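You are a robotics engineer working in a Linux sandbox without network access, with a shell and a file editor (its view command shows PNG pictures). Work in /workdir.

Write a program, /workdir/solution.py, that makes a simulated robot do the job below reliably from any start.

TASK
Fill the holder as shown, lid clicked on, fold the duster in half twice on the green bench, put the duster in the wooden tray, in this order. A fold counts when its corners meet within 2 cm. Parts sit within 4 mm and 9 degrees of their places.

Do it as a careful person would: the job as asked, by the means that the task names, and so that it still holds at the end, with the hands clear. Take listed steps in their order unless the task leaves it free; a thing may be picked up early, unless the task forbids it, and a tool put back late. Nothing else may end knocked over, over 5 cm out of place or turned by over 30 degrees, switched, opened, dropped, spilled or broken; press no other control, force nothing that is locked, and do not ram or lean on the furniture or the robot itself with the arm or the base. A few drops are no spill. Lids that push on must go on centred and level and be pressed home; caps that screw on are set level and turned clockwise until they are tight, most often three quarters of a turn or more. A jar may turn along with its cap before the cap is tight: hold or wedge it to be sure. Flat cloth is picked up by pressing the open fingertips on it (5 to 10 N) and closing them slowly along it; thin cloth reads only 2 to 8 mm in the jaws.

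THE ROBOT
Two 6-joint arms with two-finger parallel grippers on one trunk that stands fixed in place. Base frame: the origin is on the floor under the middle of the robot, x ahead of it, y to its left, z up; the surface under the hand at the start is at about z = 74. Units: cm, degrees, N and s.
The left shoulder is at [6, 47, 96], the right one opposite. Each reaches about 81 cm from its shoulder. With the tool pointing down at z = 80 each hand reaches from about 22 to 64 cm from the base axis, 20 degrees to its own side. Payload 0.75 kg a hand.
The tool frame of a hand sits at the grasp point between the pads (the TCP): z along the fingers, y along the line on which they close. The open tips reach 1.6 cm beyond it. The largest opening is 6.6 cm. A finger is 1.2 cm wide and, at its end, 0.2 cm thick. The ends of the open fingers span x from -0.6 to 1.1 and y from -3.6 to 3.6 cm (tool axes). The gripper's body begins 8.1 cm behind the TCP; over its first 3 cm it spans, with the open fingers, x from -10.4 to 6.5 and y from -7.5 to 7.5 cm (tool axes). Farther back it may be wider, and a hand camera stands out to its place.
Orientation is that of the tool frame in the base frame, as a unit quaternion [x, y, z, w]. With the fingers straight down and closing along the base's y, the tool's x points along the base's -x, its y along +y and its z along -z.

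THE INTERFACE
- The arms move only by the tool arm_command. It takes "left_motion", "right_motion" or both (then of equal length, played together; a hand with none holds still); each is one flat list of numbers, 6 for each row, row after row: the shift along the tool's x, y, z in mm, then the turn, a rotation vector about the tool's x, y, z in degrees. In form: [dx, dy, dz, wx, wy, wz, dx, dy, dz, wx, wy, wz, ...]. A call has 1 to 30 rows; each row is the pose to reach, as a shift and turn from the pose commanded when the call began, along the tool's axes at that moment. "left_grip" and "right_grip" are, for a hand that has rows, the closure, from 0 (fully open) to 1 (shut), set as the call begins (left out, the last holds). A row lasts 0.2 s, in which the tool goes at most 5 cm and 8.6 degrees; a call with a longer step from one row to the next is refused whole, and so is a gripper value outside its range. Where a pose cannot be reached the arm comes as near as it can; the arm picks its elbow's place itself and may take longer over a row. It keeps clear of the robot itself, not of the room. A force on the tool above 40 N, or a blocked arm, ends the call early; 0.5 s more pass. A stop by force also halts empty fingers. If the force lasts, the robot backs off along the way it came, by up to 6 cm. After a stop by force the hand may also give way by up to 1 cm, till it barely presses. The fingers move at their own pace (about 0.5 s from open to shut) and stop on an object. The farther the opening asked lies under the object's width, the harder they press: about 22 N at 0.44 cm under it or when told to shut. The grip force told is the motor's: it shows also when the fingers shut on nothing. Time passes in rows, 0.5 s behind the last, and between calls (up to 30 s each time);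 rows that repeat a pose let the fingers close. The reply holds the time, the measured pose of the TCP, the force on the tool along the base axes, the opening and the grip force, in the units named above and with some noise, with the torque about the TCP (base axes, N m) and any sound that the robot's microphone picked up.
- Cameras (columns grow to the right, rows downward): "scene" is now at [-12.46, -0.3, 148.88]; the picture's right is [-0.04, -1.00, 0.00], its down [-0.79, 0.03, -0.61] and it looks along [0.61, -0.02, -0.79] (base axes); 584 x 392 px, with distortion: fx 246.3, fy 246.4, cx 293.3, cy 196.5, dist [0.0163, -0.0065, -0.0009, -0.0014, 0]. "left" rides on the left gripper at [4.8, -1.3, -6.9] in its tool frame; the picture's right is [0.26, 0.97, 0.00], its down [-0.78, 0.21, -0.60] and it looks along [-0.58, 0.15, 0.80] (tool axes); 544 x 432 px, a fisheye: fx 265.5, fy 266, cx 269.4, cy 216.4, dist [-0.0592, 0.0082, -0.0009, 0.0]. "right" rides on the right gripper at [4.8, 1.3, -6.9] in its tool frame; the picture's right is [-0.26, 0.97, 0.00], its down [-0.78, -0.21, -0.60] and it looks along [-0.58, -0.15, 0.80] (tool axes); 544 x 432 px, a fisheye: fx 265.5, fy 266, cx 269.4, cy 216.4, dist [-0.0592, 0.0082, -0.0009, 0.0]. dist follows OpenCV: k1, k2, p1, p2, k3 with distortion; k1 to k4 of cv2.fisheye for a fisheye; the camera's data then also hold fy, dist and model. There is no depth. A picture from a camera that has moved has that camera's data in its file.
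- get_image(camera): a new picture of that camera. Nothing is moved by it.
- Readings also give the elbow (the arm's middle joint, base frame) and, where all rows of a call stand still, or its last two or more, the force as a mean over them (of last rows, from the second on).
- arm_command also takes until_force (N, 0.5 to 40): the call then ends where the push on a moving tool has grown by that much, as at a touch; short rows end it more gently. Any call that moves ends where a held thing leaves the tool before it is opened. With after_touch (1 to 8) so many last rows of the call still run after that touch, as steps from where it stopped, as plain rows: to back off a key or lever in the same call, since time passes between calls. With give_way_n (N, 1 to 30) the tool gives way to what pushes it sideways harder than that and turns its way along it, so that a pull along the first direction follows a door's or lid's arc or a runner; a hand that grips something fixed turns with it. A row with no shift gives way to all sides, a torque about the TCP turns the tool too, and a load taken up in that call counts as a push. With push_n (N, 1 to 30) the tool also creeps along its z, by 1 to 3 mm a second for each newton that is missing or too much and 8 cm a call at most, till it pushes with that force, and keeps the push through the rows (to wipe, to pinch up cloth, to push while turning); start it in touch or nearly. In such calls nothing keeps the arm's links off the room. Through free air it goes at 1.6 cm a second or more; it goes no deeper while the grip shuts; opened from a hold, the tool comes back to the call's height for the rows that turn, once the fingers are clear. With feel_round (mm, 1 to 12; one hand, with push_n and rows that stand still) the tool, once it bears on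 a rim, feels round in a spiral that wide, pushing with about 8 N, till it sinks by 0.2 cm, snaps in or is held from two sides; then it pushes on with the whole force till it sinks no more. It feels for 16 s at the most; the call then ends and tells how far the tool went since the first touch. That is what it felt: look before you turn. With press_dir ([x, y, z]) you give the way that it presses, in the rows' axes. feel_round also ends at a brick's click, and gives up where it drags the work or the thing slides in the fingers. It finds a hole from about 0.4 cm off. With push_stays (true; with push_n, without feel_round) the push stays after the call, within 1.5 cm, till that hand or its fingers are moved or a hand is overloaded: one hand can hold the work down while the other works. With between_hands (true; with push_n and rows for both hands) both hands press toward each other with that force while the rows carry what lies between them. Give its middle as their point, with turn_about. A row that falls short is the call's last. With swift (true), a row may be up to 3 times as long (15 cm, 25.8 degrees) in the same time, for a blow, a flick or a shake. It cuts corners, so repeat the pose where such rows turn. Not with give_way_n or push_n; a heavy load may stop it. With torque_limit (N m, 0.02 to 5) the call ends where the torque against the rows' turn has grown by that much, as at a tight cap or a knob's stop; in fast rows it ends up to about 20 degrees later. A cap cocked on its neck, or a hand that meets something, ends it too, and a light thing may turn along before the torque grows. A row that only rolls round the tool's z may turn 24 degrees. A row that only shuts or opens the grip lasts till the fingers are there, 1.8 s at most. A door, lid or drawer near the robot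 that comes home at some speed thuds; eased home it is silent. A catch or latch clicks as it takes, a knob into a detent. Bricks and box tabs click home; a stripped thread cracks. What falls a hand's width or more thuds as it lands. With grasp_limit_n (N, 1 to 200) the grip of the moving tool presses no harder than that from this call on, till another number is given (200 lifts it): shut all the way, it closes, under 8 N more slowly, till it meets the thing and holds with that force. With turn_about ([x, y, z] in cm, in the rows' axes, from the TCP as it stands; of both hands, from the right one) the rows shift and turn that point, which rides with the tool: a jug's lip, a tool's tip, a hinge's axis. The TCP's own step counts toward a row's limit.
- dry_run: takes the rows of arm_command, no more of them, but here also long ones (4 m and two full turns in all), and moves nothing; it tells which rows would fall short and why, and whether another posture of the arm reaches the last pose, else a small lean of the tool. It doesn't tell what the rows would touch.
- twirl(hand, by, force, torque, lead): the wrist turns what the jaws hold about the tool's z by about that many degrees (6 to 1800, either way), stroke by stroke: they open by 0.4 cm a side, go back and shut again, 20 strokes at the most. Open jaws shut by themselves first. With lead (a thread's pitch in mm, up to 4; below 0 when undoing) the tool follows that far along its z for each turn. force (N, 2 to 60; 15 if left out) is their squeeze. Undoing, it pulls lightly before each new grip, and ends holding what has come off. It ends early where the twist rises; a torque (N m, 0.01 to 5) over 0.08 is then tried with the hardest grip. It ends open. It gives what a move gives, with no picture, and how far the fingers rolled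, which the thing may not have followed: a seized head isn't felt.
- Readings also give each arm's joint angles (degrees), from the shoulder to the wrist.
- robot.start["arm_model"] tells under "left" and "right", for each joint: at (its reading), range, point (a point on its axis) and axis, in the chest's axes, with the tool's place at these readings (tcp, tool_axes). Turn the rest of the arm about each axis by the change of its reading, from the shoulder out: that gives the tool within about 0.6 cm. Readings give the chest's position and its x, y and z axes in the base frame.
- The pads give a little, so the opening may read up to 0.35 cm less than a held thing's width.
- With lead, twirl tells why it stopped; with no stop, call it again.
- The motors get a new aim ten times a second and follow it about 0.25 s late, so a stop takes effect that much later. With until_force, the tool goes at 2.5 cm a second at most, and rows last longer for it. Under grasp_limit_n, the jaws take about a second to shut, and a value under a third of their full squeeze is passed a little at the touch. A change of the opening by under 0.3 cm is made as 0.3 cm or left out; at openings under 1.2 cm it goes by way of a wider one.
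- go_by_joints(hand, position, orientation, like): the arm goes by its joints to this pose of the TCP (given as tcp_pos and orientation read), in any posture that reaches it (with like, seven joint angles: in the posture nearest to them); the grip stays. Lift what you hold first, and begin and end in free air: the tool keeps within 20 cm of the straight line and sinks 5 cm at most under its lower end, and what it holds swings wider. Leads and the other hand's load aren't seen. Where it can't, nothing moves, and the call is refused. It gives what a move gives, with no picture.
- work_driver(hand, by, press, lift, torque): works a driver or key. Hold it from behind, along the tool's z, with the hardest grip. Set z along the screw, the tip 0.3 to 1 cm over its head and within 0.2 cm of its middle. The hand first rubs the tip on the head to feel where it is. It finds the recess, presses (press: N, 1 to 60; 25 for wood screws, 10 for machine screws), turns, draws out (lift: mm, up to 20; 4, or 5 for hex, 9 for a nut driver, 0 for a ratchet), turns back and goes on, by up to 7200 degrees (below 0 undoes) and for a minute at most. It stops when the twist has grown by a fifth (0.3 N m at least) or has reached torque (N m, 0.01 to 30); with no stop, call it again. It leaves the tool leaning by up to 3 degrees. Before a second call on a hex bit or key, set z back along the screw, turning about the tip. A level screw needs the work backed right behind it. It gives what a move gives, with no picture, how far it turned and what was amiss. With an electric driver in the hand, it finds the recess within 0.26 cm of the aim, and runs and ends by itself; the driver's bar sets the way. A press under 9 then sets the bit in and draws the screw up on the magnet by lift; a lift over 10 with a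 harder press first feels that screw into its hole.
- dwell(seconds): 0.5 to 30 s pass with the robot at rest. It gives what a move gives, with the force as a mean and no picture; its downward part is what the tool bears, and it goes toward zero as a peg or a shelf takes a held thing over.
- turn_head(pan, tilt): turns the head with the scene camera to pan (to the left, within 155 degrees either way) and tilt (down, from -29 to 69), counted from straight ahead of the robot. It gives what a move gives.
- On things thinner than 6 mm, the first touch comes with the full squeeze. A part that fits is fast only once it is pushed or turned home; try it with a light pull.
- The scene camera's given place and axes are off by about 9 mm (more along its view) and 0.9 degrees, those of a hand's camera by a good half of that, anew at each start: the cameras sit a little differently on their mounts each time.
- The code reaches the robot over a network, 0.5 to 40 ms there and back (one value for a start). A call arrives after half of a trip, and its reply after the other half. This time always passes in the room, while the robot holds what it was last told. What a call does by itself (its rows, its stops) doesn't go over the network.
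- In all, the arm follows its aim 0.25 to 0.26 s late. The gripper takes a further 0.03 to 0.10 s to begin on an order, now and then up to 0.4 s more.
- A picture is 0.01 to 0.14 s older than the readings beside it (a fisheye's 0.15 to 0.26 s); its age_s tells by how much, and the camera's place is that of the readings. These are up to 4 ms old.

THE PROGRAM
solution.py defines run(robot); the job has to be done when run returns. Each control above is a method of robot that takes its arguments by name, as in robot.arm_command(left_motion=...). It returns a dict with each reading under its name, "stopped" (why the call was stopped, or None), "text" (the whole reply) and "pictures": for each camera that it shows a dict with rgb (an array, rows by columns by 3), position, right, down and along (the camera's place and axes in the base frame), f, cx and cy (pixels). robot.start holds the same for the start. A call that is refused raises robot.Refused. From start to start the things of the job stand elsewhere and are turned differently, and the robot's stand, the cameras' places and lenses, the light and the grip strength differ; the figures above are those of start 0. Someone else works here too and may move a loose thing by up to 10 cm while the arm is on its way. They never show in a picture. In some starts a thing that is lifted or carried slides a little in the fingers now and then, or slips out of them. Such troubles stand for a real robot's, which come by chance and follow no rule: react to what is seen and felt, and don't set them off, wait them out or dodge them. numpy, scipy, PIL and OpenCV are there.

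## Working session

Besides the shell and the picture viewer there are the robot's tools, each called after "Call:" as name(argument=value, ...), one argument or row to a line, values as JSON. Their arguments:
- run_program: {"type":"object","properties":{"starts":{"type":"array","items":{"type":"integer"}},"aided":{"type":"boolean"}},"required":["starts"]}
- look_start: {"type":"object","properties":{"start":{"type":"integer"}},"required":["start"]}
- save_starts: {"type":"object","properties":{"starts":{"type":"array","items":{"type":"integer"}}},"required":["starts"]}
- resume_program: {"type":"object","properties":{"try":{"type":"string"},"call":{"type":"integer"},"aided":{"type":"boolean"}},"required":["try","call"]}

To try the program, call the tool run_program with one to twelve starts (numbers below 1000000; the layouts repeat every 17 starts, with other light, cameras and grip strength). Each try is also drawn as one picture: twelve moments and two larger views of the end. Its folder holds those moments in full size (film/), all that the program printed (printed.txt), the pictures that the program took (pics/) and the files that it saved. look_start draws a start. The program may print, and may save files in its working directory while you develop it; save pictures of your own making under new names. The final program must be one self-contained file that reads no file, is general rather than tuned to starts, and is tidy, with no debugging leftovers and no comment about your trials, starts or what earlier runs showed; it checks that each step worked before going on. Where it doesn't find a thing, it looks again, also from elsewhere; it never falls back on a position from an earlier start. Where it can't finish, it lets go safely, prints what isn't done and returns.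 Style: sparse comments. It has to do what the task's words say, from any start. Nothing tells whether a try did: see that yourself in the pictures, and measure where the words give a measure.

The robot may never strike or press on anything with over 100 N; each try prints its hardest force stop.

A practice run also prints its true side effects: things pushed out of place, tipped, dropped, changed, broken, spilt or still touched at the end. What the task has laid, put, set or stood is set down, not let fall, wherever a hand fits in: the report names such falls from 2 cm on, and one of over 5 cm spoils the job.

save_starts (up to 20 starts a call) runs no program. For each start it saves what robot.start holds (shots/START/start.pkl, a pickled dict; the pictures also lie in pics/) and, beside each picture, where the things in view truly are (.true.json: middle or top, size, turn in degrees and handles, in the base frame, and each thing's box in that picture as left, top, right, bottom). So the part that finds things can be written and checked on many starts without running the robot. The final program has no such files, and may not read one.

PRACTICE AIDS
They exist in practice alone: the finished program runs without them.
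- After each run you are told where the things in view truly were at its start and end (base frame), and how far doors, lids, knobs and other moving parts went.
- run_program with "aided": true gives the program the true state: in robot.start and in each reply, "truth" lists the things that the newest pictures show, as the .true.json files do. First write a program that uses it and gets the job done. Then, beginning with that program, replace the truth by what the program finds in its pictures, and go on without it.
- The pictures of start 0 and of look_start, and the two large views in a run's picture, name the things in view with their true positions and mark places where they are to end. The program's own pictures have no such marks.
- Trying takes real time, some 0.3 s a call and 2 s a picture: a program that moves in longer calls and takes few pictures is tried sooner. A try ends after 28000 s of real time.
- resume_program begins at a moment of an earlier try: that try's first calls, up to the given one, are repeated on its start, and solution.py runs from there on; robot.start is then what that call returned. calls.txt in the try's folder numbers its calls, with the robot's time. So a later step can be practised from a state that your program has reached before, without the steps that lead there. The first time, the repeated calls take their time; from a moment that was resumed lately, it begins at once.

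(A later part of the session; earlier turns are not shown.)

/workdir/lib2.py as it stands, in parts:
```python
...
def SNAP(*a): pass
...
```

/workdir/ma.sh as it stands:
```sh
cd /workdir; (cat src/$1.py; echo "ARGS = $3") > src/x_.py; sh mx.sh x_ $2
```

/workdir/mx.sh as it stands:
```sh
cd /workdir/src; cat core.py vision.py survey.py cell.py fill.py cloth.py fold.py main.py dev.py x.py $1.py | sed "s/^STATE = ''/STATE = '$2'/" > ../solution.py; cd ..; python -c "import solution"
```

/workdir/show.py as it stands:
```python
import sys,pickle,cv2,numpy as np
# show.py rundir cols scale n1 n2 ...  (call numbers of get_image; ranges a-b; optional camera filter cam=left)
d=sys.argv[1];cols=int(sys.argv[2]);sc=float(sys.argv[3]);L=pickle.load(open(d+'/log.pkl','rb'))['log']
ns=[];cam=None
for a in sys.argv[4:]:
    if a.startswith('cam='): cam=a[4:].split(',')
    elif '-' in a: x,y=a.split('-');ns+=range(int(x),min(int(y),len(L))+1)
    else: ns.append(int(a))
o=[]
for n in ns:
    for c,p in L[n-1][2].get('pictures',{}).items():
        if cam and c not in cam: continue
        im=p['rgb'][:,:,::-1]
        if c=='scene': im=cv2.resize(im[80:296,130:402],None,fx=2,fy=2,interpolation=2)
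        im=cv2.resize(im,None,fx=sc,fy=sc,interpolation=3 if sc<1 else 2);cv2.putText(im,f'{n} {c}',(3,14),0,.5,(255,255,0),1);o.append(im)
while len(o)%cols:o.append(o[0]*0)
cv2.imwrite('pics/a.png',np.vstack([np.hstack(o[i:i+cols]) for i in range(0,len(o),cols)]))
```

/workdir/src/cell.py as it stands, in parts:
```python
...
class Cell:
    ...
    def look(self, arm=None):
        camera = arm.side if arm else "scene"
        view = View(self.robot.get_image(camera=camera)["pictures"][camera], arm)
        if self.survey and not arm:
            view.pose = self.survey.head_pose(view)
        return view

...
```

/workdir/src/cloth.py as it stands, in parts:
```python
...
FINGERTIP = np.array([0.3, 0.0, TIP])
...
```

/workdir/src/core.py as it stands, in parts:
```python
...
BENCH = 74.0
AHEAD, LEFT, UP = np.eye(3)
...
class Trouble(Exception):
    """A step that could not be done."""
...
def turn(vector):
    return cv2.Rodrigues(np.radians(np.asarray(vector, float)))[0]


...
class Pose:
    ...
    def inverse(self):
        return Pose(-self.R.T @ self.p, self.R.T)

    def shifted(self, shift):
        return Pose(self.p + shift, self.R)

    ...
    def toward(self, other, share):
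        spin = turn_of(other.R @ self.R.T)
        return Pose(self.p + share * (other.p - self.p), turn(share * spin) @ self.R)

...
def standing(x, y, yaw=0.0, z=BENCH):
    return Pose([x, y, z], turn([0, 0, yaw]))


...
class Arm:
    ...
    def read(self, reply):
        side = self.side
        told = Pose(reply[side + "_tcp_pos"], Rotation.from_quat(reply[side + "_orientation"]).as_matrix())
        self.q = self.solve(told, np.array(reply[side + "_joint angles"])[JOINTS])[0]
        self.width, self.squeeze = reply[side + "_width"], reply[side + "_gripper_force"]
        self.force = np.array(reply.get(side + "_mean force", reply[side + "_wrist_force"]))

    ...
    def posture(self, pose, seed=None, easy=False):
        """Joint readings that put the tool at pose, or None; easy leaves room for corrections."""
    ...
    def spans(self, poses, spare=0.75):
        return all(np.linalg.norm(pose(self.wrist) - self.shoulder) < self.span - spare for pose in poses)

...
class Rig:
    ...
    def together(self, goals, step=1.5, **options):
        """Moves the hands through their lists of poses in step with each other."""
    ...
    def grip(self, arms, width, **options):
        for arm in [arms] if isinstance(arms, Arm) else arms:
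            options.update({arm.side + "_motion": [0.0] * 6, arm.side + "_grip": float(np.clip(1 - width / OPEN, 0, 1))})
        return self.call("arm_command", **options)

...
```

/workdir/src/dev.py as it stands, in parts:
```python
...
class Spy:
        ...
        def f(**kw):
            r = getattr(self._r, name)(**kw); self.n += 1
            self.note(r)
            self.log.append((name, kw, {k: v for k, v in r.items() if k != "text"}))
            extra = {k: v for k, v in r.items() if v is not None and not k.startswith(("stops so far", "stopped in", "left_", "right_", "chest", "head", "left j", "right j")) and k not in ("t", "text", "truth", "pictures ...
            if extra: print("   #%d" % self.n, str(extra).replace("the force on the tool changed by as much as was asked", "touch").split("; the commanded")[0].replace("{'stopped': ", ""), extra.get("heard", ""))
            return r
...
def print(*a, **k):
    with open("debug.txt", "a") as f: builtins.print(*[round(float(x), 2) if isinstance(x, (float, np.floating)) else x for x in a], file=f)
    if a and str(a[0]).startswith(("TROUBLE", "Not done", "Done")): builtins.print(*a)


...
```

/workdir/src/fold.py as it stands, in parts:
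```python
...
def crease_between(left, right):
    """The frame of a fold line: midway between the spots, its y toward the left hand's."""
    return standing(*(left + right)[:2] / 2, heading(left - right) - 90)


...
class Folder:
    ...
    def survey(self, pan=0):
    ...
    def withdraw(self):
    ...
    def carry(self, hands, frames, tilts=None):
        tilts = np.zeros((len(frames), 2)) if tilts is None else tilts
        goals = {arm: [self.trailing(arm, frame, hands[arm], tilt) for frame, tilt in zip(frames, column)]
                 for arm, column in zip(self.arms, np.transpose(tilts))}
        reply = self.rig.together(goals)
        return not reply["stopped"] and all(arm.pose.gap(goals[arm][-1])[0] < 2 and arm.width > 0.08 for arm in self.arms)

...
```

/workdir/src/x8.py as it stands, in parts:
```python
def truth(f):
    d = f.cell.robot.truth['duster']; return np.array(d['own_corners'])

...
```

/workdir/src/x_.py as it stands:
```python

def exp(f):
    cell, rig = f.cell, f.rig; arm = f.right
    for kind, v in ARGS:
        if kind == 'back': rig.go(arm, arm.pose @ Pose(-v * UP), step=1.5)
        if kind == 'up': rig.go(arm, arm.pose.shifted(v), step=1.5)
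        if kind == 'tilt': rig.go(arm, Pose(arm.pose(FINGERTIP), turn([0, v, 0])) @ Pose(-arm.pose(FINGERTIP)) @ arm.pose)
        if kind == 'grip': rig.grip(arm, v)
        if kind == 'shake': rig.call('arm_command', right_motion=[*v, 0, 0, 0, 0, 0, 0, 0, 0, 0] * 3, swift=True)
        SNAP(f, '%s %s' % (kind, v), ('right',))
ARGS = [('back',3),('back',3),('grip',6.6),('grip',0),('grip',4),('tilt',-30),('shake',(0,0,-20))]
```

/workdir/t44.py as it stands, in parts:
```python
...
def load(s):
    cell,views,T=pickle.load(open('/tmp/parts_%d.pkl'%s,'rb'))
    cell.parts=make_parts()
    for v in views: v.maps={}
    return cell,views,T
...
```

View /workdir/pics/a.png

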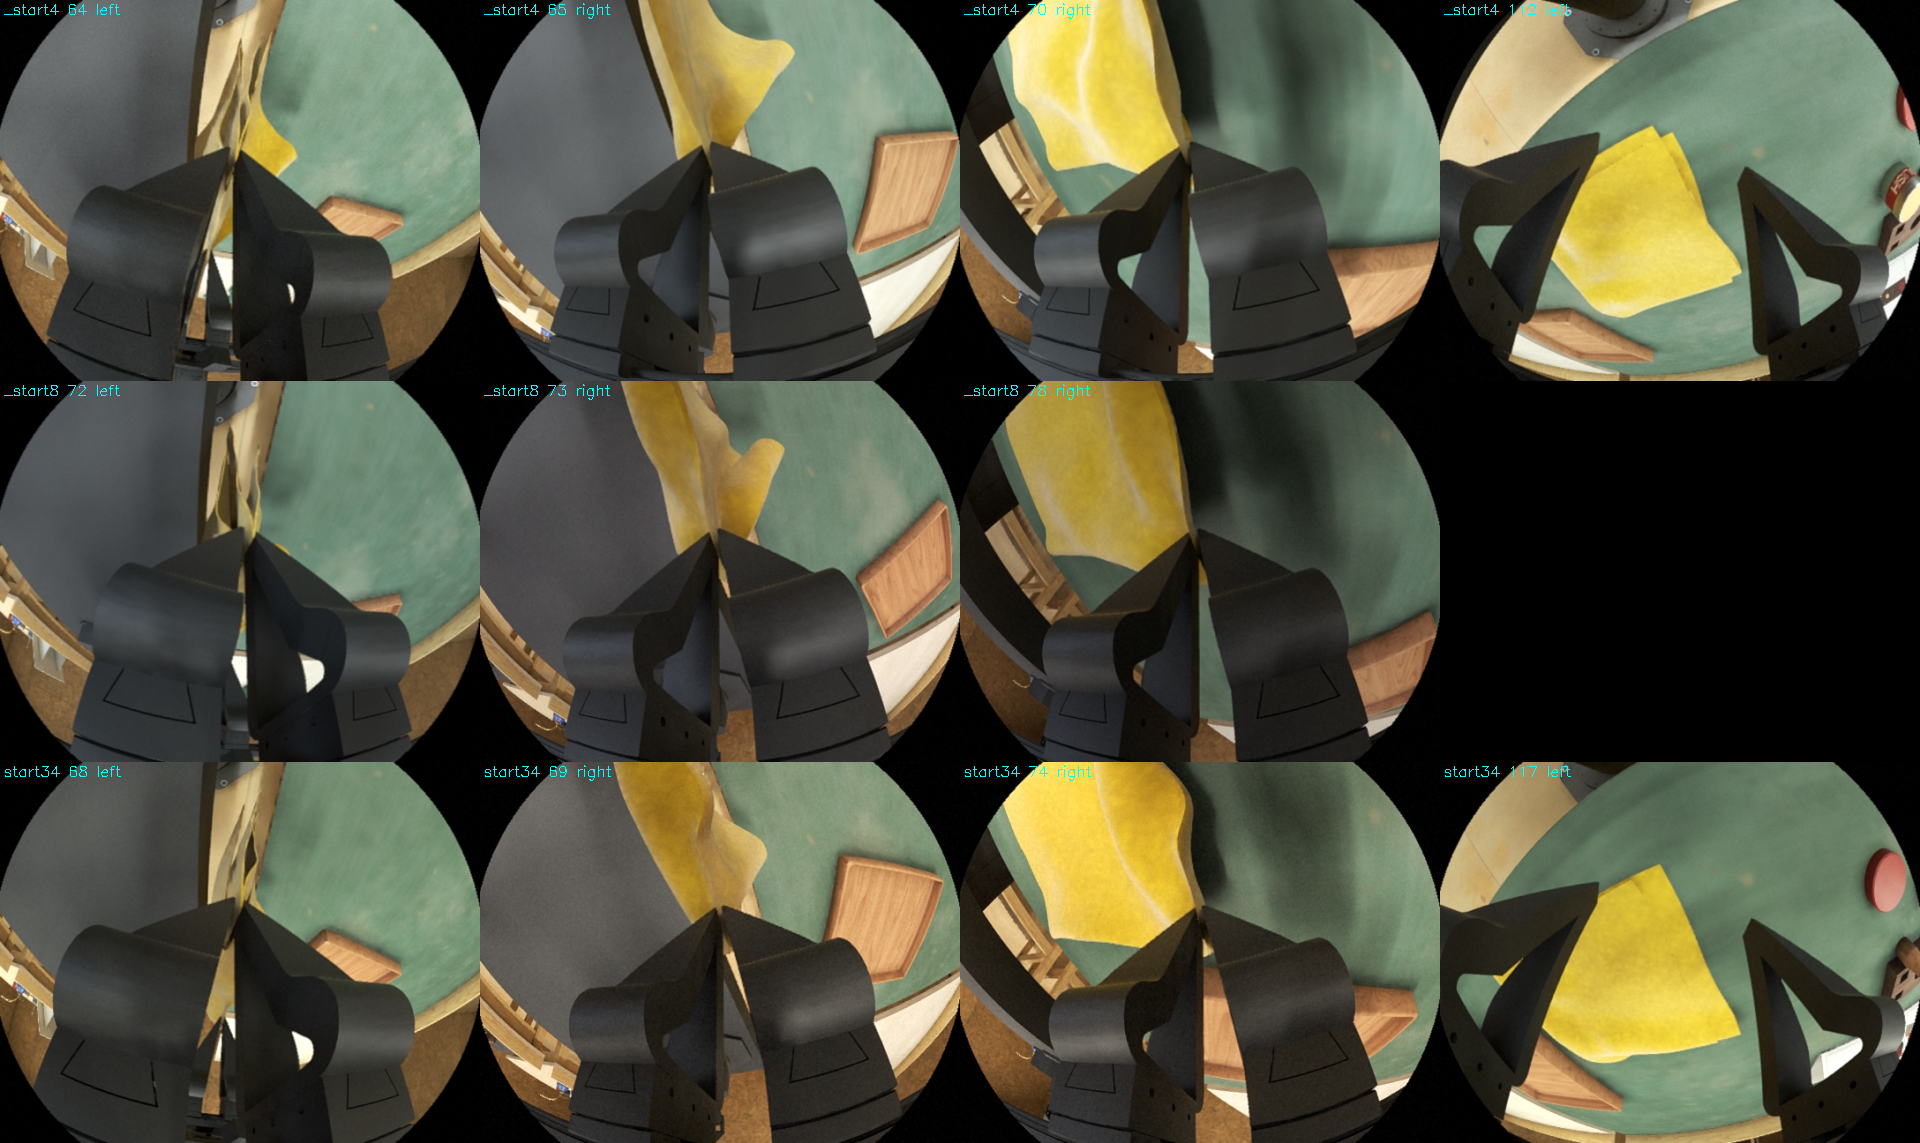

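```bash
cd /workdir; cat > src/x12.py <<'E'

def exp(f):
    cell, rig = f.cell, f.rig; L, R = f.arms
    f.brink = 25; cell.look(); SNAP(f, 'start', ())
    tools = {a: a.pose for a in f.arms}
    crease = crease_between(*(t(FINGERTIP) for t in tools.values()))
    hands = {a: crease.inverse() @ t for a, t in tools.items()}
    def lean(h, ang): return Pose(h(FINGERTIP), turn([ang, 0, 0])) @ Pose(-h(FINGERTIP)) @ h
    for z in (6, 12, 17, 23):
        f.carry(hands, [crease.shifted(z * UP)]); SNAP(f, 'hanging z%d' % z, ('right',))
    top = standing(32, -8, 0, BENCH + 23)
    f.carry(hands, [crease.shifted(23 * UP).toward(top, s) for s in (0.25, 0.5, 0.75, 1)]); SNAP(f, 'hanging', ('right', 'scene'))
    for ang in ARGS:
        try: f.carry({L: hands[L], R: lean(hands[R], ang)}, [top]); SNAP(f, 'hanging', ('right', 'scene'))
        except NoWay: print('noway', ang)
E
sh ma.sh x12 c8 "(-15,-30,0,15,30)"; grep -n "" runs/131_start8/calls.txt | sed -n 64,72p | cut -c1-150
```

```text
64:64 121.9 s arm_command
65:65 124.2 s arm_command
66:66 124.2 s get_image
67:67 124.3 s get_image
68:68 126.2 s arm_command
69:69 126.3 s get_image
70:70 132.2 s arm_command
71:71 134.5 s arm_command
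72:72 134.5 s get_image
```

Call:
resume_program(
  try="131_start8",
  call=67,
  aided=true,
)

```text
start 8: the program ran to its end; ended at 130 s after 8 calls; force stops 0; side effects: duster is still touched; picture: runs/132_start8/film.png
truly, at the start (base frame, cm): polish tin middle [40.7, 20.7, 76.1], turned -104.0 degrees; lemon oil bottle middle [41.3, 39.5, 78.7], turned -97.0 degrees; round wax brush middle [49.6, 29.5, 79.6], turned 103.0 degrees; pale filler stick middle [37.8, 32.3, 77.1], turned 117.0 degrees; dark filler stick middle [56.9, 46.0, 77.1], turned -82.0 degrees; red lid middle [29.5, 40.2, 74.6], turned 76.0 degrees; duster middle [47.6, -4.9, 74.0], its own corners [[30.5, 13.4, 74.1], [29.7, -20.9, 74.1], [63.8, -22.4, 74.1], [64.6, 11.8, 74.1]], 100% lying open; green bench top [65.0, -3.0, 74.0], turned -90.0 degrees; wooden tray top [55.9, -43.3, 74.5], turned -63.0 degrees
truly, at the end (base frame, cm): polish tin middle [40.7, 20.7, 76.1], turned -104.0 degrees; lemon oil bottle middle [41.3, 39.5, 78.7], turned -97.0 degrees; round wax brush middle [49.6, 29.5, 79.6], turned 103.0 degrees; pale filler stick middle [37.8, 32.3, 77.1], turned 117.0 degrees; dark filler stick middle [56.9, 46.0, 77.1], turned -82.0 degrees; red lid middle [29.5, 40.2, 74.6], turned 76.0 degrees; duster middle [37.9, -4.9, 83.5], its own corners [[31.6, -2.7, 74.8], [30.2, -5.6, 75.1], [29.4, -5.6, 74.6], [31.4, -2.7, 74.9]], 9% lying open; wooden tray top [55.9, -43.3, 74.5], turned -63.0 degrees; wooden tray middle [55.9, -43.3, 75.5], turned -63.0 degrees
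TROUBLE the right hand can't reach [44.2 -4.2 96.1]
```

```bash
cd /workdir; sed -i 's/(6, 12, 17, 23)/(6, 12, 17)/; s/crease.shifted(23 \* UP)/crease.shifted(18 * UP - 3 * AHEAD)/; s/standing(32, -8, 0, BENCH + 23)/standing(30, -8, 0, BENCH + 21)/' src/x12.py; sh ma.sh x12 c8 "(-15,-30,0,15,30)"
```

```text
(no output)
```

Call:
resume_program(
  try="131_start8",
  call=67,
  aided=true,
)

```text
start 8: the program ran to its end; ended at 142 s after 26 calls; force stops 0; side effects: duster is still touched; picture: runs/133_start8/film.png
truly, at the start (base frame, cm): polish tin middle [40.7, 20.7, 76.1], turned -104.0 degrees; lemon oil bottle middle [41.3, 39.5, 78.7], turned -97.0 degrees; round wax brush middle [49.6, 29.5, 79.6], turned 103.0 degrees; pale filler stick middle [37.8, 32.3, 77.1], turned 117.0 degrees; dark filler stick middle [56.9, 46.0, 77.1], turned -82.0 degrees; red lid middle [29.5, 40.2, 74.6], turned 76.0 degrees; duster middle [47.6, -4.9, 74.0], its own corners [[30.5, 13.4, 74.1], [29.7, -20.9, 74.1], [63.8, -22.4, 74.1], [64.6, 11.8, 74.1]], 100% lying open; green bench top [65.0, -3.0, 74.0], turned -90.0 degrees; wooden tray top [55.9, -43.3, 74.5], turned -63.0 degrees
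truly, at the end (base frame, cm): polish tin middle [40.7, 20.7, 76.1], turned -104.0 degrees; lemon oil bottle middle [41.3, 39.5, 78.7], turned -97.0 degrees; round wax brush middle [49.6, 29.5, 79.6], turned 103.0 degrees; pale filler stick middle [37.8, 32.3, 77.1], turned 117.0 degrees; dark filler stick middle [56.9, 46.0, 77.1], turned -82.0 degrees; red lid middle [29.5, 40.2, 74.6], turned 76.0 degrees; duster middle [29.3, -8.6, 88.0], its own corners [[31.5, -3.6, 79.8], [28.0, -0.1, 80.5], [28.3, 0.6, 79.8], [30.8, -1.4, 79.7]], 10% lying open; green bench top [65.0, -3.0, 74.0], turned -90.0 degrees; wooden tray top [55.9, -43.3, 74.5], turned -63.0 degrees; wooden tray middle [55.9, -43.3, 75.5], turned -63.0 degrees
```

```bash
cd /workdir; cat runs/133_start8/debug.txt; python show.py runs/133_start8 4 0.8 1-60 cam=right
```

```text
2 start c3 29.8 9.6 c0 0.2 0.8 c1-2 0.2 0.4 c2 -1.2 -30.1
4 hanging z6 c3 30.3 8.9 c0 0.5 0.5 c1-2 0.2 0.4 c2 -3.2 -27.2 w 0.26 0.2
6 hanging z12 c3 29.9 1.3 x 0.3 -1.6 -1.9 y 0.4 -13.1 -13.6 ALL 14.2 w 0.26 0.2
   #7 {'left hand out of reach, approached as far as the arm can': 'row 4 (row 4: the arm would meet the other arm; short by 0.8 cm and 0.0 degrees)'} 
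8 hanging z17 c3 31.0 -2.7 x 0.2 -1.1 -1.9 y 0.1 -3.4 -3.4 ALL 4.1 w 0.26 0.2
11 hanging c3 30.6 -1.2 x 0.1 -2.4 -2.4 y 0 1.2 1.8 z 0.1 0.8 0 ALL 3.1 w 0.26 0.2
   #12 {'left hand out of reach, approached as far as the arm can': 'row 1 (row 1: the arm would meet the other arm; short by 0.4 cm and 0.0 degrees)'} 
14 hanging c3 30.8 -1.3 x 0.1 -2.6 -2.5 y 0.2 1.0 1.7 z 0 0.7 0 ALL 3.0 w 0.26 0.2
   #15 {'left hand out of reach, approached as far as the arm can': 'row 1 (row 1: the arm would meet the other arm; short by 0.5 cm and 0.0 degrees)', 'right hand out of reach, approached as far as the arm can': 'row 1 (row 1: the arm would meet the other arm; short by 0.3 cm and 5.0 degrees)'} 
17 hanging c3 30.5 -1.4 x 0 -2.2 -2.2 y 0.2 1.2 1.8 z 0 0.7 0 ALL 2.8 w 0.26 0.2
20 hanging c3 30.4 -2.1 x 0.1 -2.5 -2.3 y -0.3 1.1 1.8 z -0.1 0.5 -0.1 ALL 3.2 w 0.26 0.2
23 hanging c3 30.6 -1.9 x 0.1 -2.4 -2.3 y -1.4 1.2 1.9 z 0 0.6 0 ALL 4.1 w 0.26 0.2
26 hanging c3 30.8 -1.4 x 0.7 -2.8 -2.5 y -2.2 1.3 2.0 z 0.1 0.8 0.1 ALL 5.3 w 0.26 0.2
```

View /workdir/pics/a.png

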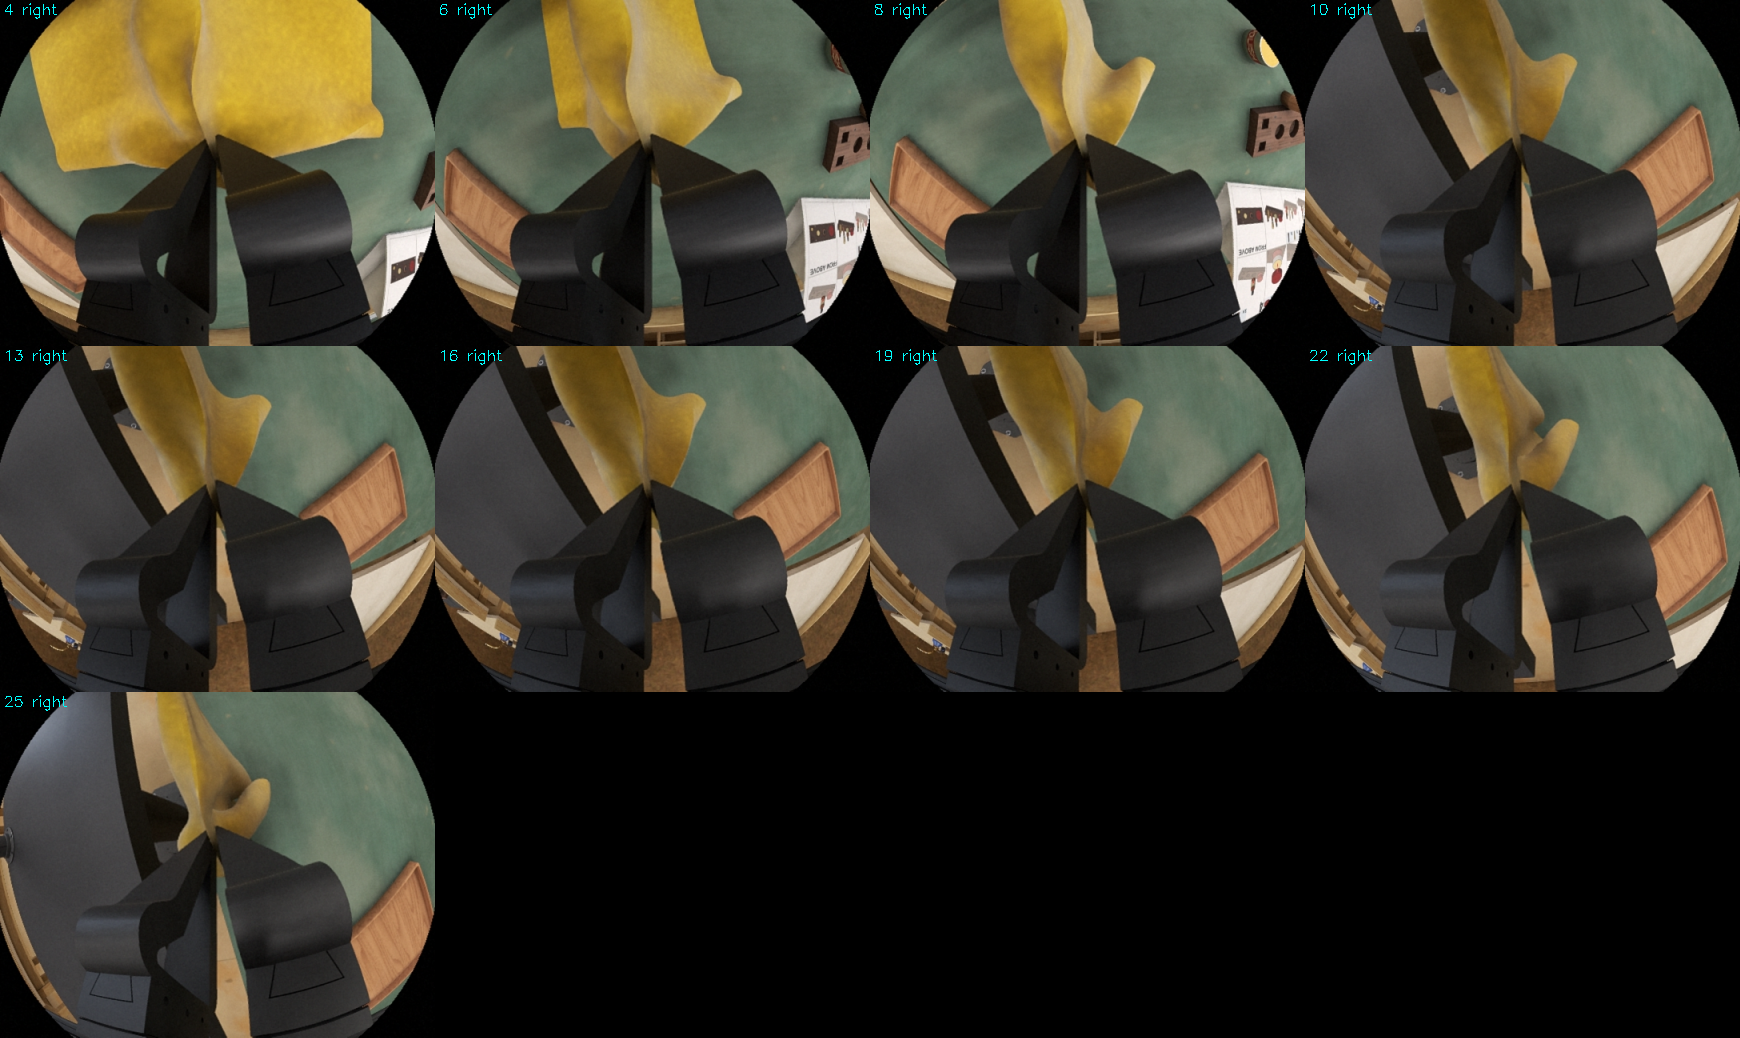

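```bash
cd /workdir; cat > t94.py <<'E'
import sys,glob,re,numpy as np,pickle
num=lambda l:[float(x) for x in re.findall(r'-?\d+\.?\d*',l)]
def corners(L,n):
    for t in L[n-1][2].get('truth') or []:
        if t['name']=='duster': return np.array(t['own_corners'])
rows=[]
for a in sys.argv[1:]:
  for d in sorted(glob.glob('/workdir/runs/%s_*'%a),key=lambda d:int(d.split('start')[1])):
    try: T=open(d+'/debug.txt').read().split('\n'); L=pickle.load(open(d+'/log.pkl','rb'))['log']
    except: continue
    if any('AGAIN' in l for l in T): continue
    f1=[l for l in T if 'outline' in l and 'c1-2' in l and abs(num(l.split('c0')[1])[0])<8]
    res=[l for l in T if ('outline' in l or 'laid' in l) and 'ALL' in l]; heel=[l for l in T if ' heel' in l]
    pin=[l for l in T if 'pinched' in l and 'c1-2' in l and abs(num(l.split('c0')[1])[0])<8]; hang=[l for l in T if 'hanging' in l and 'ALL' in l]
    if not(f1 and pin and res and hang): continue
    n1=int(pin[0].split()[0]); n0=max(int(l.split()[0]) for l in f1 if int(l.split()[0])<n1); nh=int(hang[0].split()[0]); nr=int(res[0].split()[0])
    A,B,H,Z=corners(L,n0),corners(L,n1),corners(L,nh),corners(L,nr)
    if A is None or B is None: continue
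    r=L[n1-1][2]; lp,rp=np.array(r['left_tcp_pos']),np.array(r['right_tcp_pos'])
    yh=L[nh-1][2]['left_tcp_pos'][1]
    D=B-A; rot=np.degrees(np.arctan2(A[3,0]-A[2,0],A[3,1]-A[2,1]))
    rows.append((Z[2,1]-Z[3,1],d[-11:].replace('_start','_').lstrip('s/').ljust(7),'n%d rot %4.1f'%(len(heel),rot),'dx',D[[0,3,2,1],0].round(1),'dy',D[[0,3,2,1],1].round(1),'w %.2f %.2f'%(r['left_width'],r['right_width']),'Z',(Z[[0,3,2,1],1]-(Z[2,1]+Z[1,1])/2).round(1)))
np.set_printoptions(formatter={'float':lambda x:'%4.1f'%x})
for r in sorted(rows,key=lambda r:r[0]): print('%4.1f'%r[0],*r[1:])
E
python t94.py 118 120 121 122 123 129 130 131
```

```text
Traceback (most recent call last):
  File "/workdir/t94.py", line 19, in <module>
    r=L[n1-1][2]; lp,rp=np.array(r['left_tcp_pos']),np.array(r['right_tcp_pos'])
                                 ~^^^^^^^^^^^^^^^^
KeyError: 'left_tcp_pos'
```

```bash
cd /workdir; sed -i "s/r=L\[n1-1\]\[2\]; lp.*/r=[l[2] for l in L[:n1] if 'left_width' in l[2]][-1]/; /yh=L/d" t94.py; python t94.py 118 120 121 122 123 129 130 131
```

```text
-2.9 121_36  n3 rot -0.3 dx [ 0.0 -0.6 -0.8 -0.8] dy [-1.8 -1.9  2.3  2.0] w 0.21 0.00 Z [ 2.0  2.2 -0.7  0.7]
-1.5 123_3   n2 rot  0.0 dx [-0.4 -0.6 -1.7 -2.1] dy [-2.0 -2.6  4.0  5.0] w 0.22 0.20 Z [ 0.8  1.0 -0.5  0.5]
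-1.4 122_34  n1 rot  0.5 dx [-0.2 -0.8 -0.1  0.1] dy [-2.0 -2.1  2.1  2.3] w 0.83 0.17 Z [ 1.6  1.4  0.1 -0.1]
-1.4 130_36  n1 rot  0.3 dx [-0.3 -0.5  0.4  0.7] dy [-1.7 -1.8  2.3  2.3] w 0.29 0.78 Z [ 2.0  1.9  0.5 -0.5]
-0.8 118_9   n1 rot  0.7 dx [ 0.3 -0.2 -0.1  0.0] dy [-1.6 -1.7  2.3  2.5] w 0.22 0.18 Z [-1.0  0.8  0.0 -0.0]
-0.8 123_8   n1 rot  1.0 dx [ 0.1 -0.3 -0.6 -0.4] dy [-1.6 -1.7  2.6  2.5] w 0.26 0.17 Z [ 1.6  1.2  0.3 -0.4]
-0.7 118_42  n1 rot  0.7 dx [-0.5 -0.5 -0.4  0.0] dy [-1.7 -1.7  2.6  2.3] w 0.30 0.21 Z [ 2.0  0.8  0.1 -0.0]
-0.7 121_42  n1 rot  0.8 dx [ 0.1 -0.5  0.2  0.2] dy [-1.6 -1.7  2.3  2.3] w 0.76 0.28 Z [ 1.7  0.5 -0.2  0.2]
-0.6 130_4   n1 rot  0.7 dx [-0.3 -0.4 -0.4 -0.1] dy [-1.8 -1.8  2.2  2.0] w 0.27 0.22 Z [ 1.8  0.6  0.0 -0.1]
-0.5 121_4   n1 rot  1.2 dx [ 0.0 -0.5 -0.6 -0.3] dy [-1.8 -1.9  2.6  2.3] w 0.35 0.22 Z [ 1.3  0.2 -0.3  0.3]
-0.4 121_9   n1 rot  0.0 dx [-0.7 -0.7 -0.4 -0.2] dy [-2.3 -2.0  2.2  2.1] w 0.22 0.35 Z [ 0.6  0.4  0.0  0.0]
-0.4 130_2   n1 rot -0.7 dx [ 0.4 -0.2 -0.7  0.1] dy [-1.5 -1.9  2.3  1.9] w 0.57 0.18 Z [ 2.0  0.4 -0.0  0.0]
-0.4 131_42  n1 rot  1.0 dx [-0.3 -0.3 -0.3  0.0] dy [-2.0 -1.8  2.3  1.7] w 0.25 0.18 Z [ 1.6  0.0 -0.4  0.4]
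-0.2 129_54  n1 rot  0.2 dx [-0.2 -0.5 -0.5 -0.3] dy [-2.0 -2.1  2.3  2.4] w 0.23 0.18 Z [ 1.0  0.2  0.0 -0.1]
-0.2 122_38  n1 rot  1.2 dx [ 0.0 -0.5 -0.5 -0.5] dy [-1.7 -1.8  2.6  2.3] w 0.26 0.19 Z [ 0.7  0.1 -0.1  0.1]
-0.2 131_38  n2 rot  0.5 dx [ 0.0 -0.4 -0.6 -0.4] dy [-1.6 -1.8  2.7  2.5] w 0.23 0.20 Z [ 0.8 -0.0 -0.2  0.2]
-0.2 131_12  n1 rot -0.8 dx [ 0.1 -0.3 -0.1  0.0] dy [-1.8 -1.7  2.6  2.5] w 0.35 0.19 Z [ 1.1 -0.3 -0.5  0.5]
-0.1 120_13  n2 rot  0.2 dx [ 0.2  0.0 -0.5 -0.3] dy [-1.6 -1.7  2.4  2.3] w 0.26 0.17 Z [ 1.1  0.3  0.2 -0.2]
-0.1 121_12  n1 rot  0.0 dx [-0.3 -0.4 -0.6 -0.2] dy [-2.1 -2.0  2.3  2.0] w 0.30 0.16 Z [ 1.0 -0.2 -0.2  0.2]
-0.1 129_55  n1 rot  0.5 dx [ 0.1 -0.2 -0.2 -0.1] dy [-1.9 -1.9  2.2  2.2] w 0.79 0.16 Z [ 1.0 -0.2 -0.4  0.4]
 0.0 118_3   n1 rot  1.2 dx [-0.2 -0.3 -0.8 -0.6] dy [-1.9 -1.8  2.7  2.5] w 0.22 0.18 Z [ 0.8 -0.2 -0.2  0.2]
 0.0 118_12  n1 rot -0.2 dx [-0.6 -0.7 -0.1 -0.1] dy [-2.4 -1.9  2.2  2.3] w 0.30 0.16 Z [ 1.0  0.0  0.0  0.0]
 0.0 120_8   n1 rot  0.5 dx [-0.5 -0.4 -0.4 -0.2] dy [-1.7 -1.6  2.2  1.9] w 0.73 0.20 Z [ 0.8 -0.3 -0.3  0.3]
 0.0 121_2   n1 rot -0.2 dx [-0.2 -0.5  0.0  0.6] dy [-1.9 -1.9  2.3  1.8] w 0.24 0.17 Z [ 1.4 -0.1 -0.1  0.0]
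 0.1 120_12  n2 rot -0.5 dx [-0.2 -0.3 -0.5  0.2] dy [-1.9 -1.7  2.3  2.2] w 0.84 0.27 Z [ 1.5 -0.4 -0.3  0.3]
 0.1 118_8   n1 rot  0.8 dx [-0.3 -0.5  0.1  0.2] dy [-2.0 -1.8  2.2  2.1] w 0.23 0.17 Z [ 0.9  0.5  0.6 -0.6]
 0.1 123_42  n1 rot  0.0 dx [-0.3 -0.2 -0.3 -0.3] dy [-1.8 -1.7  2.3  2.1] w 0.30 0.18 Z [ 0.6 -0.3 -0.2  0.2]
 0.2 131_13  n1 rot -0.2 dx [-0.4 -0.8 -0.7 -0.4] dy [-1.8 -2.3  2.2  2.0] w 0.73 0.17 Z [ 1.1 -0.3 -0.1  0.1]
 0.2 122_2   n2 rot  0.0 dx [-0.2 -0.1 -0.7 -0.1] dy [-1.6 -1.3  2.5  2.6] w 0.63 0.17 Z [ 0.6 -0.8 -0.6  0.6]
 0.3 120_3   n1 rot  1.2 dx [ 0.4 -0.4 -0.3  0.2] dy [-2.0 -1.8  2.2  2.0] w 0.54 0.80 Z [-0.1  0.5  0.8 -0.8]
 0.3 123_9   n1 rot  1.0 dx [-0.3 -0.6 -0.6 -0.2] dy [-2.1 -1.7  2.6  2.7] w 0.64 0.22 Z [ 1.3  0.2  0.5 -0.5]
 0.3 123_38  n1 rot  0.5 dx [ 0.0 -0.4 -0.2 -0.1] dy [-2.0 -2.1  2.3  2.2] w 0.28 0.19 Z [ 0.6 -0.2  0.1 -0.2]
 0.3 129_63  n1 rot -0.8 dx [-0.2 -0.4 -0.6 -0.4] dy [-1.8 -2.0  2.5  2.1] w 0.23 0.20 Z [ 1.0 -0.6 -0.2  0.2]
 0.3 131_4   n1 rot  0.8 dx [-0.3 -0.4  0.2  0.3] dy [-2.0 -2.0  2.3  2.1] w 0.38 0.32 Z [ 0.8 -0.2  0.2 -0.2]
 0.4 122_3   n2 rot  0.5 dx [-0.4 -0.4 -1.2 -0.9] dy [-2.0 -1.7  2.5  2.8] w 0.20 0.16 Z [ 1.2  0.4  0.8 -0.8]
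 0.4 123_4   n2 rot  0.3 dx [ 0.2 -0.4 -0.2  0.0] dy [-1.9 -1.8  2.2  2.1] w 0.32 0.27 Z [ 0.4 -0.1  0.3 -0.2]
 0.4 129_56  n1 rot -0.8 dx [ 0.3 -0.1 -0.5  0.4] dy [-1.8 -1.9  2.3  1.8] w 0.54 0.19 Z [ 1.1 -0.1  0.3 -0.3]
 0.5 123_0   n4 rot  0.8 dx [ 0.3  0.0 -0.6 -0.5] dy [-1.7 -1.5  2.6  2.7] w 0.57 0.21 Z [ 0.3 -0.1  0.4 -0.4]
 0.5 122_4   n1 rot  2.3 dx [-0.3 -0.8  0.0  0.1] dy [-1.9 -2.0  2.1  2.1] w 0.84 0.24 Z [ 0.5 -0.6 -0.0  0.0]
 0.5 122_9   n2 rot  0.3 dx [-0.7 -0.8  0.0  0.3] dy [-2.6 -2.6  1.8  1.9] w 0.31 0.35 Z [ 0.8 -0.3  0.2 -0.2]
 0.5 130_0   n1 rot  1.0 dx [-0.3 -0.3 -0.9 -0.4] dy [-1.7 -1.8  2.6  2.2] w 0.83 0.18 Z [ 1.2 -0.6 -0.2  0.2]
 0.5 129_62  n1 rot  3.3 dx [ 0.5 -0.6 -0.4 -0.2] dy [-1.6 -2.2  1.9  1.5] w 0.17 0.84 Z [ 0.4  1.0  1.5 -1.6]
 0.6 118_38  n1 rot  1.2 dx [-0.3 -0.6 -0.1  0.6] dy [-1.8 -2.0  2.3  1.9] w 0.26 0.18 Z [ 1.0 -0.1  0.5 -0.4]
 0.6 121_0   n2 rot  2.7 dx [-1.0 -0.9 -1.0 -0.9] dy [-2.0 -1.7  2.4  2.0] w 0.34 0.47 Z [-0.0 -1.0 -0.4  0.4]
 0.6 122_0   n2 rot  0.2 dx [-0.2  0.0 -0.6  0.5] dy [-2.3 -1.7  2.4  2.0] w 0.21 0.18 Z [-0.4 -0.5  0.1 -0.1]
 0.6 122_13  n1 rot  0.3 dx [ 0.5 -0.2 -0.2 -0.1] dy [-1.3 -1.9  2.3  2.8] w 0.66 0.66 Z [ 0.8  0.2  0.8 -0.8]
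 0.6 123_34  n1 rot  0.3 dx [ 0.0 -0.3 -0.2 -0.2] dy [-1.7 -1.8  2.5  2.4] w 0.26 0.18 Z [-0.2 -0.4  0.2 -0.2]
 0.7 118_13  n1 rot  0.2 dx [ 0.5 -0.2 -0.5 -0.2] dy [-1.4 -1.6  2.4  2.3] w 0.53 0.59 Z [ 0.0  0.2  0.9 -0.9]
 0.7 123_12  n1 rot -1.2 dx [-0.5 -0.6 -0.3 -0.2] dy [-2.2 -2.2  2.1  1.9] w 0.43 0.16 Z [ 0.5 -0.8 -0.2  0.2]
 0.7 130_12  n1 rot -0.2 dx [-0.4 -0.5 -0.3 -0.2] dy [-1.9 -1.8  2.2  2.1] w 0.62 0.16 Z [ 0.8 -1.4 -0.6  0.6]
 0.7 130_3   n1 rot  0.2 dx [ 0.9  0.1 -0.1  0.4] dy [-1.4 -1.3  3.0  2.9] w 0.18 0.28 Z [-0.7  0.3  1.0 -1.0]
 0.9 118_34  n1 rot  1.0 dx [ 0.0 -0.5 -0.3  0.0] dy [-2.0 -1.6  2.4  2.2] w 0.76 0.18 Z [ 0.5 -0.2  0.7 -0.7]
 1.1 130_38  n1 rot  0.5 dx [ 0.4  0.0  1.1  2.0] dy [-1.5 -1.6  2.6  2.2] w 0.23 0.20 Z [-0.2 -0.4  0.8 -0.8]
 1.3 122_42  n1 rot  1.7 dx [ 0.0 -0.4 -0.2 -0.1] dy [-1.8 -2.0  2.2  2.2] w 0.37 0.57 Z [-0.4 -1.0  0.2 -0.2]
 1.3 118_4   n1 rot  1.7 dx [ 0.0 -0.3 -0.1  0.0] dy [-1.9 -1.9  2.3  2.2] w 0.35 0.30 Z [-0.4 -1.2  0.2 -0.2]
 1.3 130_34  n1 rot  0.8 dx [-0.1 -0.4 -0.4  0.1] dy [-2.0 -2.1  2.0  1.9] w 0.79 0.67 Z [-1.2 -1.0  0.3 -0.3]
 1.4 121_38  n1 rot  1.0 dx [ 0.4 -0.2 -1.1 -0.6] dy [-1.4 -1.6  2.6  2.2] w 0.19 0.18 Z [-1.6 -0.6  0.8 -0.8]
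 1.4 120_38  n2 rot  1.0 dx [ 0.1 -0.5 -0.1  0.2] dy [-1.6 -1.7  2.2  2.3] w 0.82 0.18 Z [ 0.1 -1.1  0.3 -0.4]
 1.4 121_34  n2 rot  0.3 dx [-0.3 -0.3 -0.5 -0.2] dy [-2.0 -1.7  2.4  2.5] w 0.30 0.18 Z [ 0.0 -1.2  0.2 -0.2]
 1.5 121_13  n2 rot  0.2 dx [ 0.1 -0.4 -0.6 -0.4] dy [-1.7 -1.8  2.5  2.4] w 0.59 0.17 Z [-1.0 -1.5  0.0  0.0]
 1.7 120_4   n3 rot  1.3 dx [ 0.2 -0.2 -1.2 -0.5] dy [-1.7 -1.7  2.6  2.0] w 0.24 0.16 Z [-2.2 -0.6  1.0 -1.0]
 1.8 122_8   n1 rot  1.0 dx [ 0.0 -0.4  0.0  0.0] dy [-1.9 -2.0  2.1  2.0] w 0.79 0.30 Z [-0.7 -1.5  0.3 -0.3]
 1.8 129_57  n1 rot  0.5 dx [ 0.1 -0.3 -0.4 -0.4] dy [-1.9 -1.9  2.4  2.5] w 0.55 0.26 Z [-0.8 -1.8 -0.0  0.0]
 1.8 130_13  n1 rot -0.8 dx [ 0.5 -0.3  0.7  1.1] dy [-1.6 -1.8  2.4  2.8] w 0.23 0.43 Z [-1.1 -0.5  1.3 -1.3]
 2.0 120_0   n1 rot  1.3 dx [ 0.6  0.1 -0.4  0.0] dy [-1.5 -1.5  2.5  1.9] w 0.18 0.60 Z [-1.3 -0.8  1.2 -1.2]
 2.1 120_42  n1 rot  1.3 dx [ 0.1 -0.4 -0.3  0.5] dy [-1.8 -1.9  2.4  2.2] w 0.76 0.23 Z [-2.2 -1.7  0.4 -0.4]
 2.1 121_8   n4 rot  1.7 dx [ 0.0 -0.4 -1.2 -1.2] dy [-1.4 -1.6  2.7  2.3] w 0.20 0.73 Z [10.0 -8.3 -6.2  6.2]
 2.1 130_42  n1 rot  1.2 dx [-0.3 -0.7 -0.4 -0.3] dy [-1.7 -2.3  2.4  2.0] w 0.44 0.28 Z [-0.9 -2.6 -0.5  0.5]
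 2.1 129_53  n2 rot -0.3 dx [-0.4 -1.2 -1.8 -2.2] dy [-2.1 -2.6  4.0  5.4] w 0.23 0.20 Z [ 0.2 -1.4  0.7 -0.7]
 2.2 122_12  n2 rot -0.5 dx [ 0.7 -0.2 -0.9 -0.6] dy [-2.1 -2.1  2.1  1.9] w 0.24 0.16 Z [-2.4 -2.1  0.1 -0.1]
 2.3 130_9   n1 rot  0.7 dx [-0.5 -0.7  0.3  0.4] dy [-2.3 -2.0  2.3  2.9] w 0.26 0.79 Z [-1.0 -2.6 -0.2  0.2]
 2.6 120_2   n4 rot -0.5 dx [-1.0 -0.7 -1.9 -1.6] dy [-1.8 -1.5  2.6  2.2] w 0.24 0.00 Z [-1.4 -2.6 -0.1  0.1]
 2.6 131_34  n1 rot  1.0 dx [-0.1 -0.5 -0.6 -0.7] dy [-1.9 -2.0  2.3  2.6] w 0.84 0.78 Z [-1.4 -1.8  0.8 -0.8]
 2.7 118_36  n1 rot  0.2 dx [ 0.6  0.1 -0.5 -0.4] dy [-1.4 -1.6  2.4  2.4] w 0.73 0.20 Z [-2.0 -3.2 -0.4  0.5]
 3.0 130_8   n1 rot  1.2 dx [ 0.7  0.1 -0.6 -0.5] dy [-1.1 -1.3  2.7  2.7] w 0.23 0.82 Z [-2.2 -2.6  0.4 -0.4]
 3.0 131_8   n1 rot  1.2 dx [ 0.3 -0.2 -0.7 -0.5] dy [-1.8 -1.8  2.4  2.1] w 0.26 0.20 Z [-2.9 -2.7  0.3 -0.3]
 3.9 120_34  n4 rot  0.3 dx [ 2.3  1.8 -2.2 -1.7] dy [ 0.0  0.2  5.3  4.5] w 0.83 0.17 Z [-4.7 -2.9  1.0 -1.0]
 4.1 120_9   n2 rot  0.5 dx [-0.4 -0.5 -0.4 -0.3] dy [-2.0 -1.7  2.2  2.1] w 0.31 0.40 Z [-2.9 -3.6  0.5 -0.5]
```

```bash
cd /workdir; cat > src/x13.py <<'E'

def reachy(f, arm, frame, tool, want):
    for angle in sorted(np.arange(-50, 51, 2.5), key=lambda a: abs(a - want)):
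        for lean in (0, 5, 10, 15, 20):
            pose = frame @ Pose(R=turn([0, angle, 0])) @ tool
            pose = Pose(pose(FINGERTIP), turn(-lean * LEFT)) @ Pose(-pose(FINGERTIP)) @ pose
            if arm.spans([pose]) and arm.posture(pose) is not None: return pose, angle, lean
    raise Trouble('no reach %s %s' % (arm.side, frame.p))

def exp(f):
    cell, rig = f.cell, f.rig; L, R = f.arms
    f.brink = 25; cell.look(); SNAP(f, 'start', ())
    tools = {a: a.pose for a in f.arms}
    crease = crease_between(*(t(FINGERTIP) for t in tools.values()))
    hands = {a: crease.inverse() @ t for a, t in tools.items()}
    print('crease', crease.p)
    for d, z, tilt in ARGS:
        frame = crease @ Pose((d, 0, z))
        got = {a: reachy(f, a, frame, hands[a], tilt) for a in f.arms}
        rig.together({a: [g[0]] for a, g in got.items()}, step=1.2)
        cell.look(); cell.look(R); C = np.array(cell.robot.truth['duster']['own_corners'])
        print((d, z), [g[1:] for g in got.values()], 'x', C[[0, 3, 2, 1], 0], 'y', C[[0, 3, 2, 1], 1], 'z', C[[0, 3, 2, 1], 2] - 74)
    rig.grip(f.arms, 3.3); rig.together({a: [a.pose.shifted(4 * UP)] for a in f.arms}); f.withdraw(); f.survey()
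E
sh ma.sh x13 c8 "[(0,4,0),(5,8,0),(10,9,0),(3,9,0),(-4,8,0),(-9,6,0),(-13,4,0)]"
```

```text
(no output)
```

Call:
resume_program(
  try="131_start8",
  call=67,
  aided=true,
)

```text
start 8: the program ran to its end; ended at 159 s after 32 calls; force stops 0; side effects: none; picture: runs/134_start8/film.png
truly, at the start (base frame, cm): polish tin middle [40.7, 20.7, 76.1], turned -104.0 degrees; lemon oil bottle middle [41.3, 39.5, 78.7], turned -97.0 degrees; round wax brush middle [49.6, 29.5, 79.6], turned 103.0 degrees; pale filler stick middle [37.8, 32.3, 77.1], turned 117.0 degrees; dark filler stick middle [56.9, 46.0, 77.1], turned -82.0 degrees; red lid middle [29.5, 40.2, 74.6], turned 76.0 degrees; duster middle [47.6, -4.9, 74.0], its own corners [[30.5, 13.4, 74.1], [29.7, -20.9, 74.1], [63.8, -22.4, 74.1], [64.6, 11.8, 74.1]], 100% lying open; green bench top [65.0, -3.0, 74.0], turned -90.0 degrees; wooden tray top [55.9, -43.3, 74.5], turned -63.0 degrees
truly, at the end (base frame, cm): polish tin middle [40.7, 20.7, 76.1], turned -104.0 degrees; lemon oil bottle middle [41.3, 39.5, 78.7], turned -97.0 degrees; round wax brush middle [49.6, 29.5, 79.6], turned 103.0 degrees; pale filler stick middle [37.8, 32.3, 77.1], turned 117.0 degrees; dark filler stick middle [56.9, 46.0, 77.1], turned -82.0 degrees; red lid middle [29.5, 40.2, 74.6], turned 76.0 degrees; duster middle [37.7, -13.6, 74.8], its own corners [[30.0, -4.4, 74.1], [28.9, -11.7, 74.2], [28.5, -12.2, 74.1], [30.1, -5.0, 74.1]], 26% lying open; green bench top [65.0, -3.0, 74.0], turned -90.0 degrees; wooden tray top [55.9, -43.3, 74.5], turned -63.0 degrees; wooden tray middle [55.9, -43.3, 75.5], turned -63.0 degrees
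```

```bash
cd /workdir; cat runs/134_start8/debug.txt; python show.py runs/134_start8 4 0.8 3-60
```

```text
2 start c3 29.8 9.6 c0 0.2 0.8 c1-2 0.2 0.4 c2 -1.2 -30.1
crease [37.37 -4.52 74.  ]
(0, 4) [(np.float64(0.0), 0), (np.float64(0.0), 0)] x [30.9 30.4 27.2 27.4] y [ 10.3   9.8 -19.3 -18.9] z [0.1 0.1 0.1 0.2]
   #6 {'left hand out of reach, approached as far as the arm can': 'row 6 (row 6: the arm would meet the other arm; short by 1.2 cm and 0.0 degrees)'} 
(5, 8) [(np.float64(0.0), 0), (np.float64(0.0), 10)] x [30.4 30.3 27.9 28.2] y [ 10.2   9.6 -13.  -12.5] z [0.1 0.1 0.1 0.2]
   #9 {'left hand out of reach, approached as far as the arm can': 'row 1 (row 1: the arm would meet the other arm; short by 1.2 cm and 1.0 degrees)', 'right hand out of reach, approached as far as the arm can': 'row 1 (row 1: the arm would meet the other arm; short by 0.9 cm and 2.0 degrees)'} 
(10, 9) [(np.float64(0.0), 0), (np.float64(-5.0), 20)] x [30.4 30.3 28.  28.3] y [ 10.2   9.6 -12.9 -12.5] z [0.1 0.1 0.1 0.2]
(3, 9) [(np.float64(0.0), 0), (np.float64(0.0), 5)] x [29.  29.1 27.8 28. ] y [  8.1   7.4 -12.6 -12.2] z [0.2 0.1 0.1 0.2]
(-4, 8) [(np.float64(0.0), 0), (np.float64(0.0), 0)] x [29.6 29.7 28.1 28.4] y [  1.5   1.  -11.8 -11.3] z [0.2 0.1 0.1 0.2]
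(-9, 6) [(np.float64(7.5), 15), (np.float64(0.0), 0)] x [30.1 30.2 28.2 28.5] y [ -1.   -1.5 -11.8 -11.3] z [0.2 0.1 0.1 0.2]
(-13, 4) [(np.float64(20.0), 15), (np.float64(0.0), 0)] x [30.  30.1 28.5 28.9] y [ -4.6  -5.1 -12.2 -11.7] z [0.1 0.1 0.1 0.2]
  tray 1.0
32 outline area 318 ext 17.9 15.7 c3 30.1 -5.0 x -0.1 -1.2 -1.6 y 0.6 -6.7 -7.2 ALL 7.9
```

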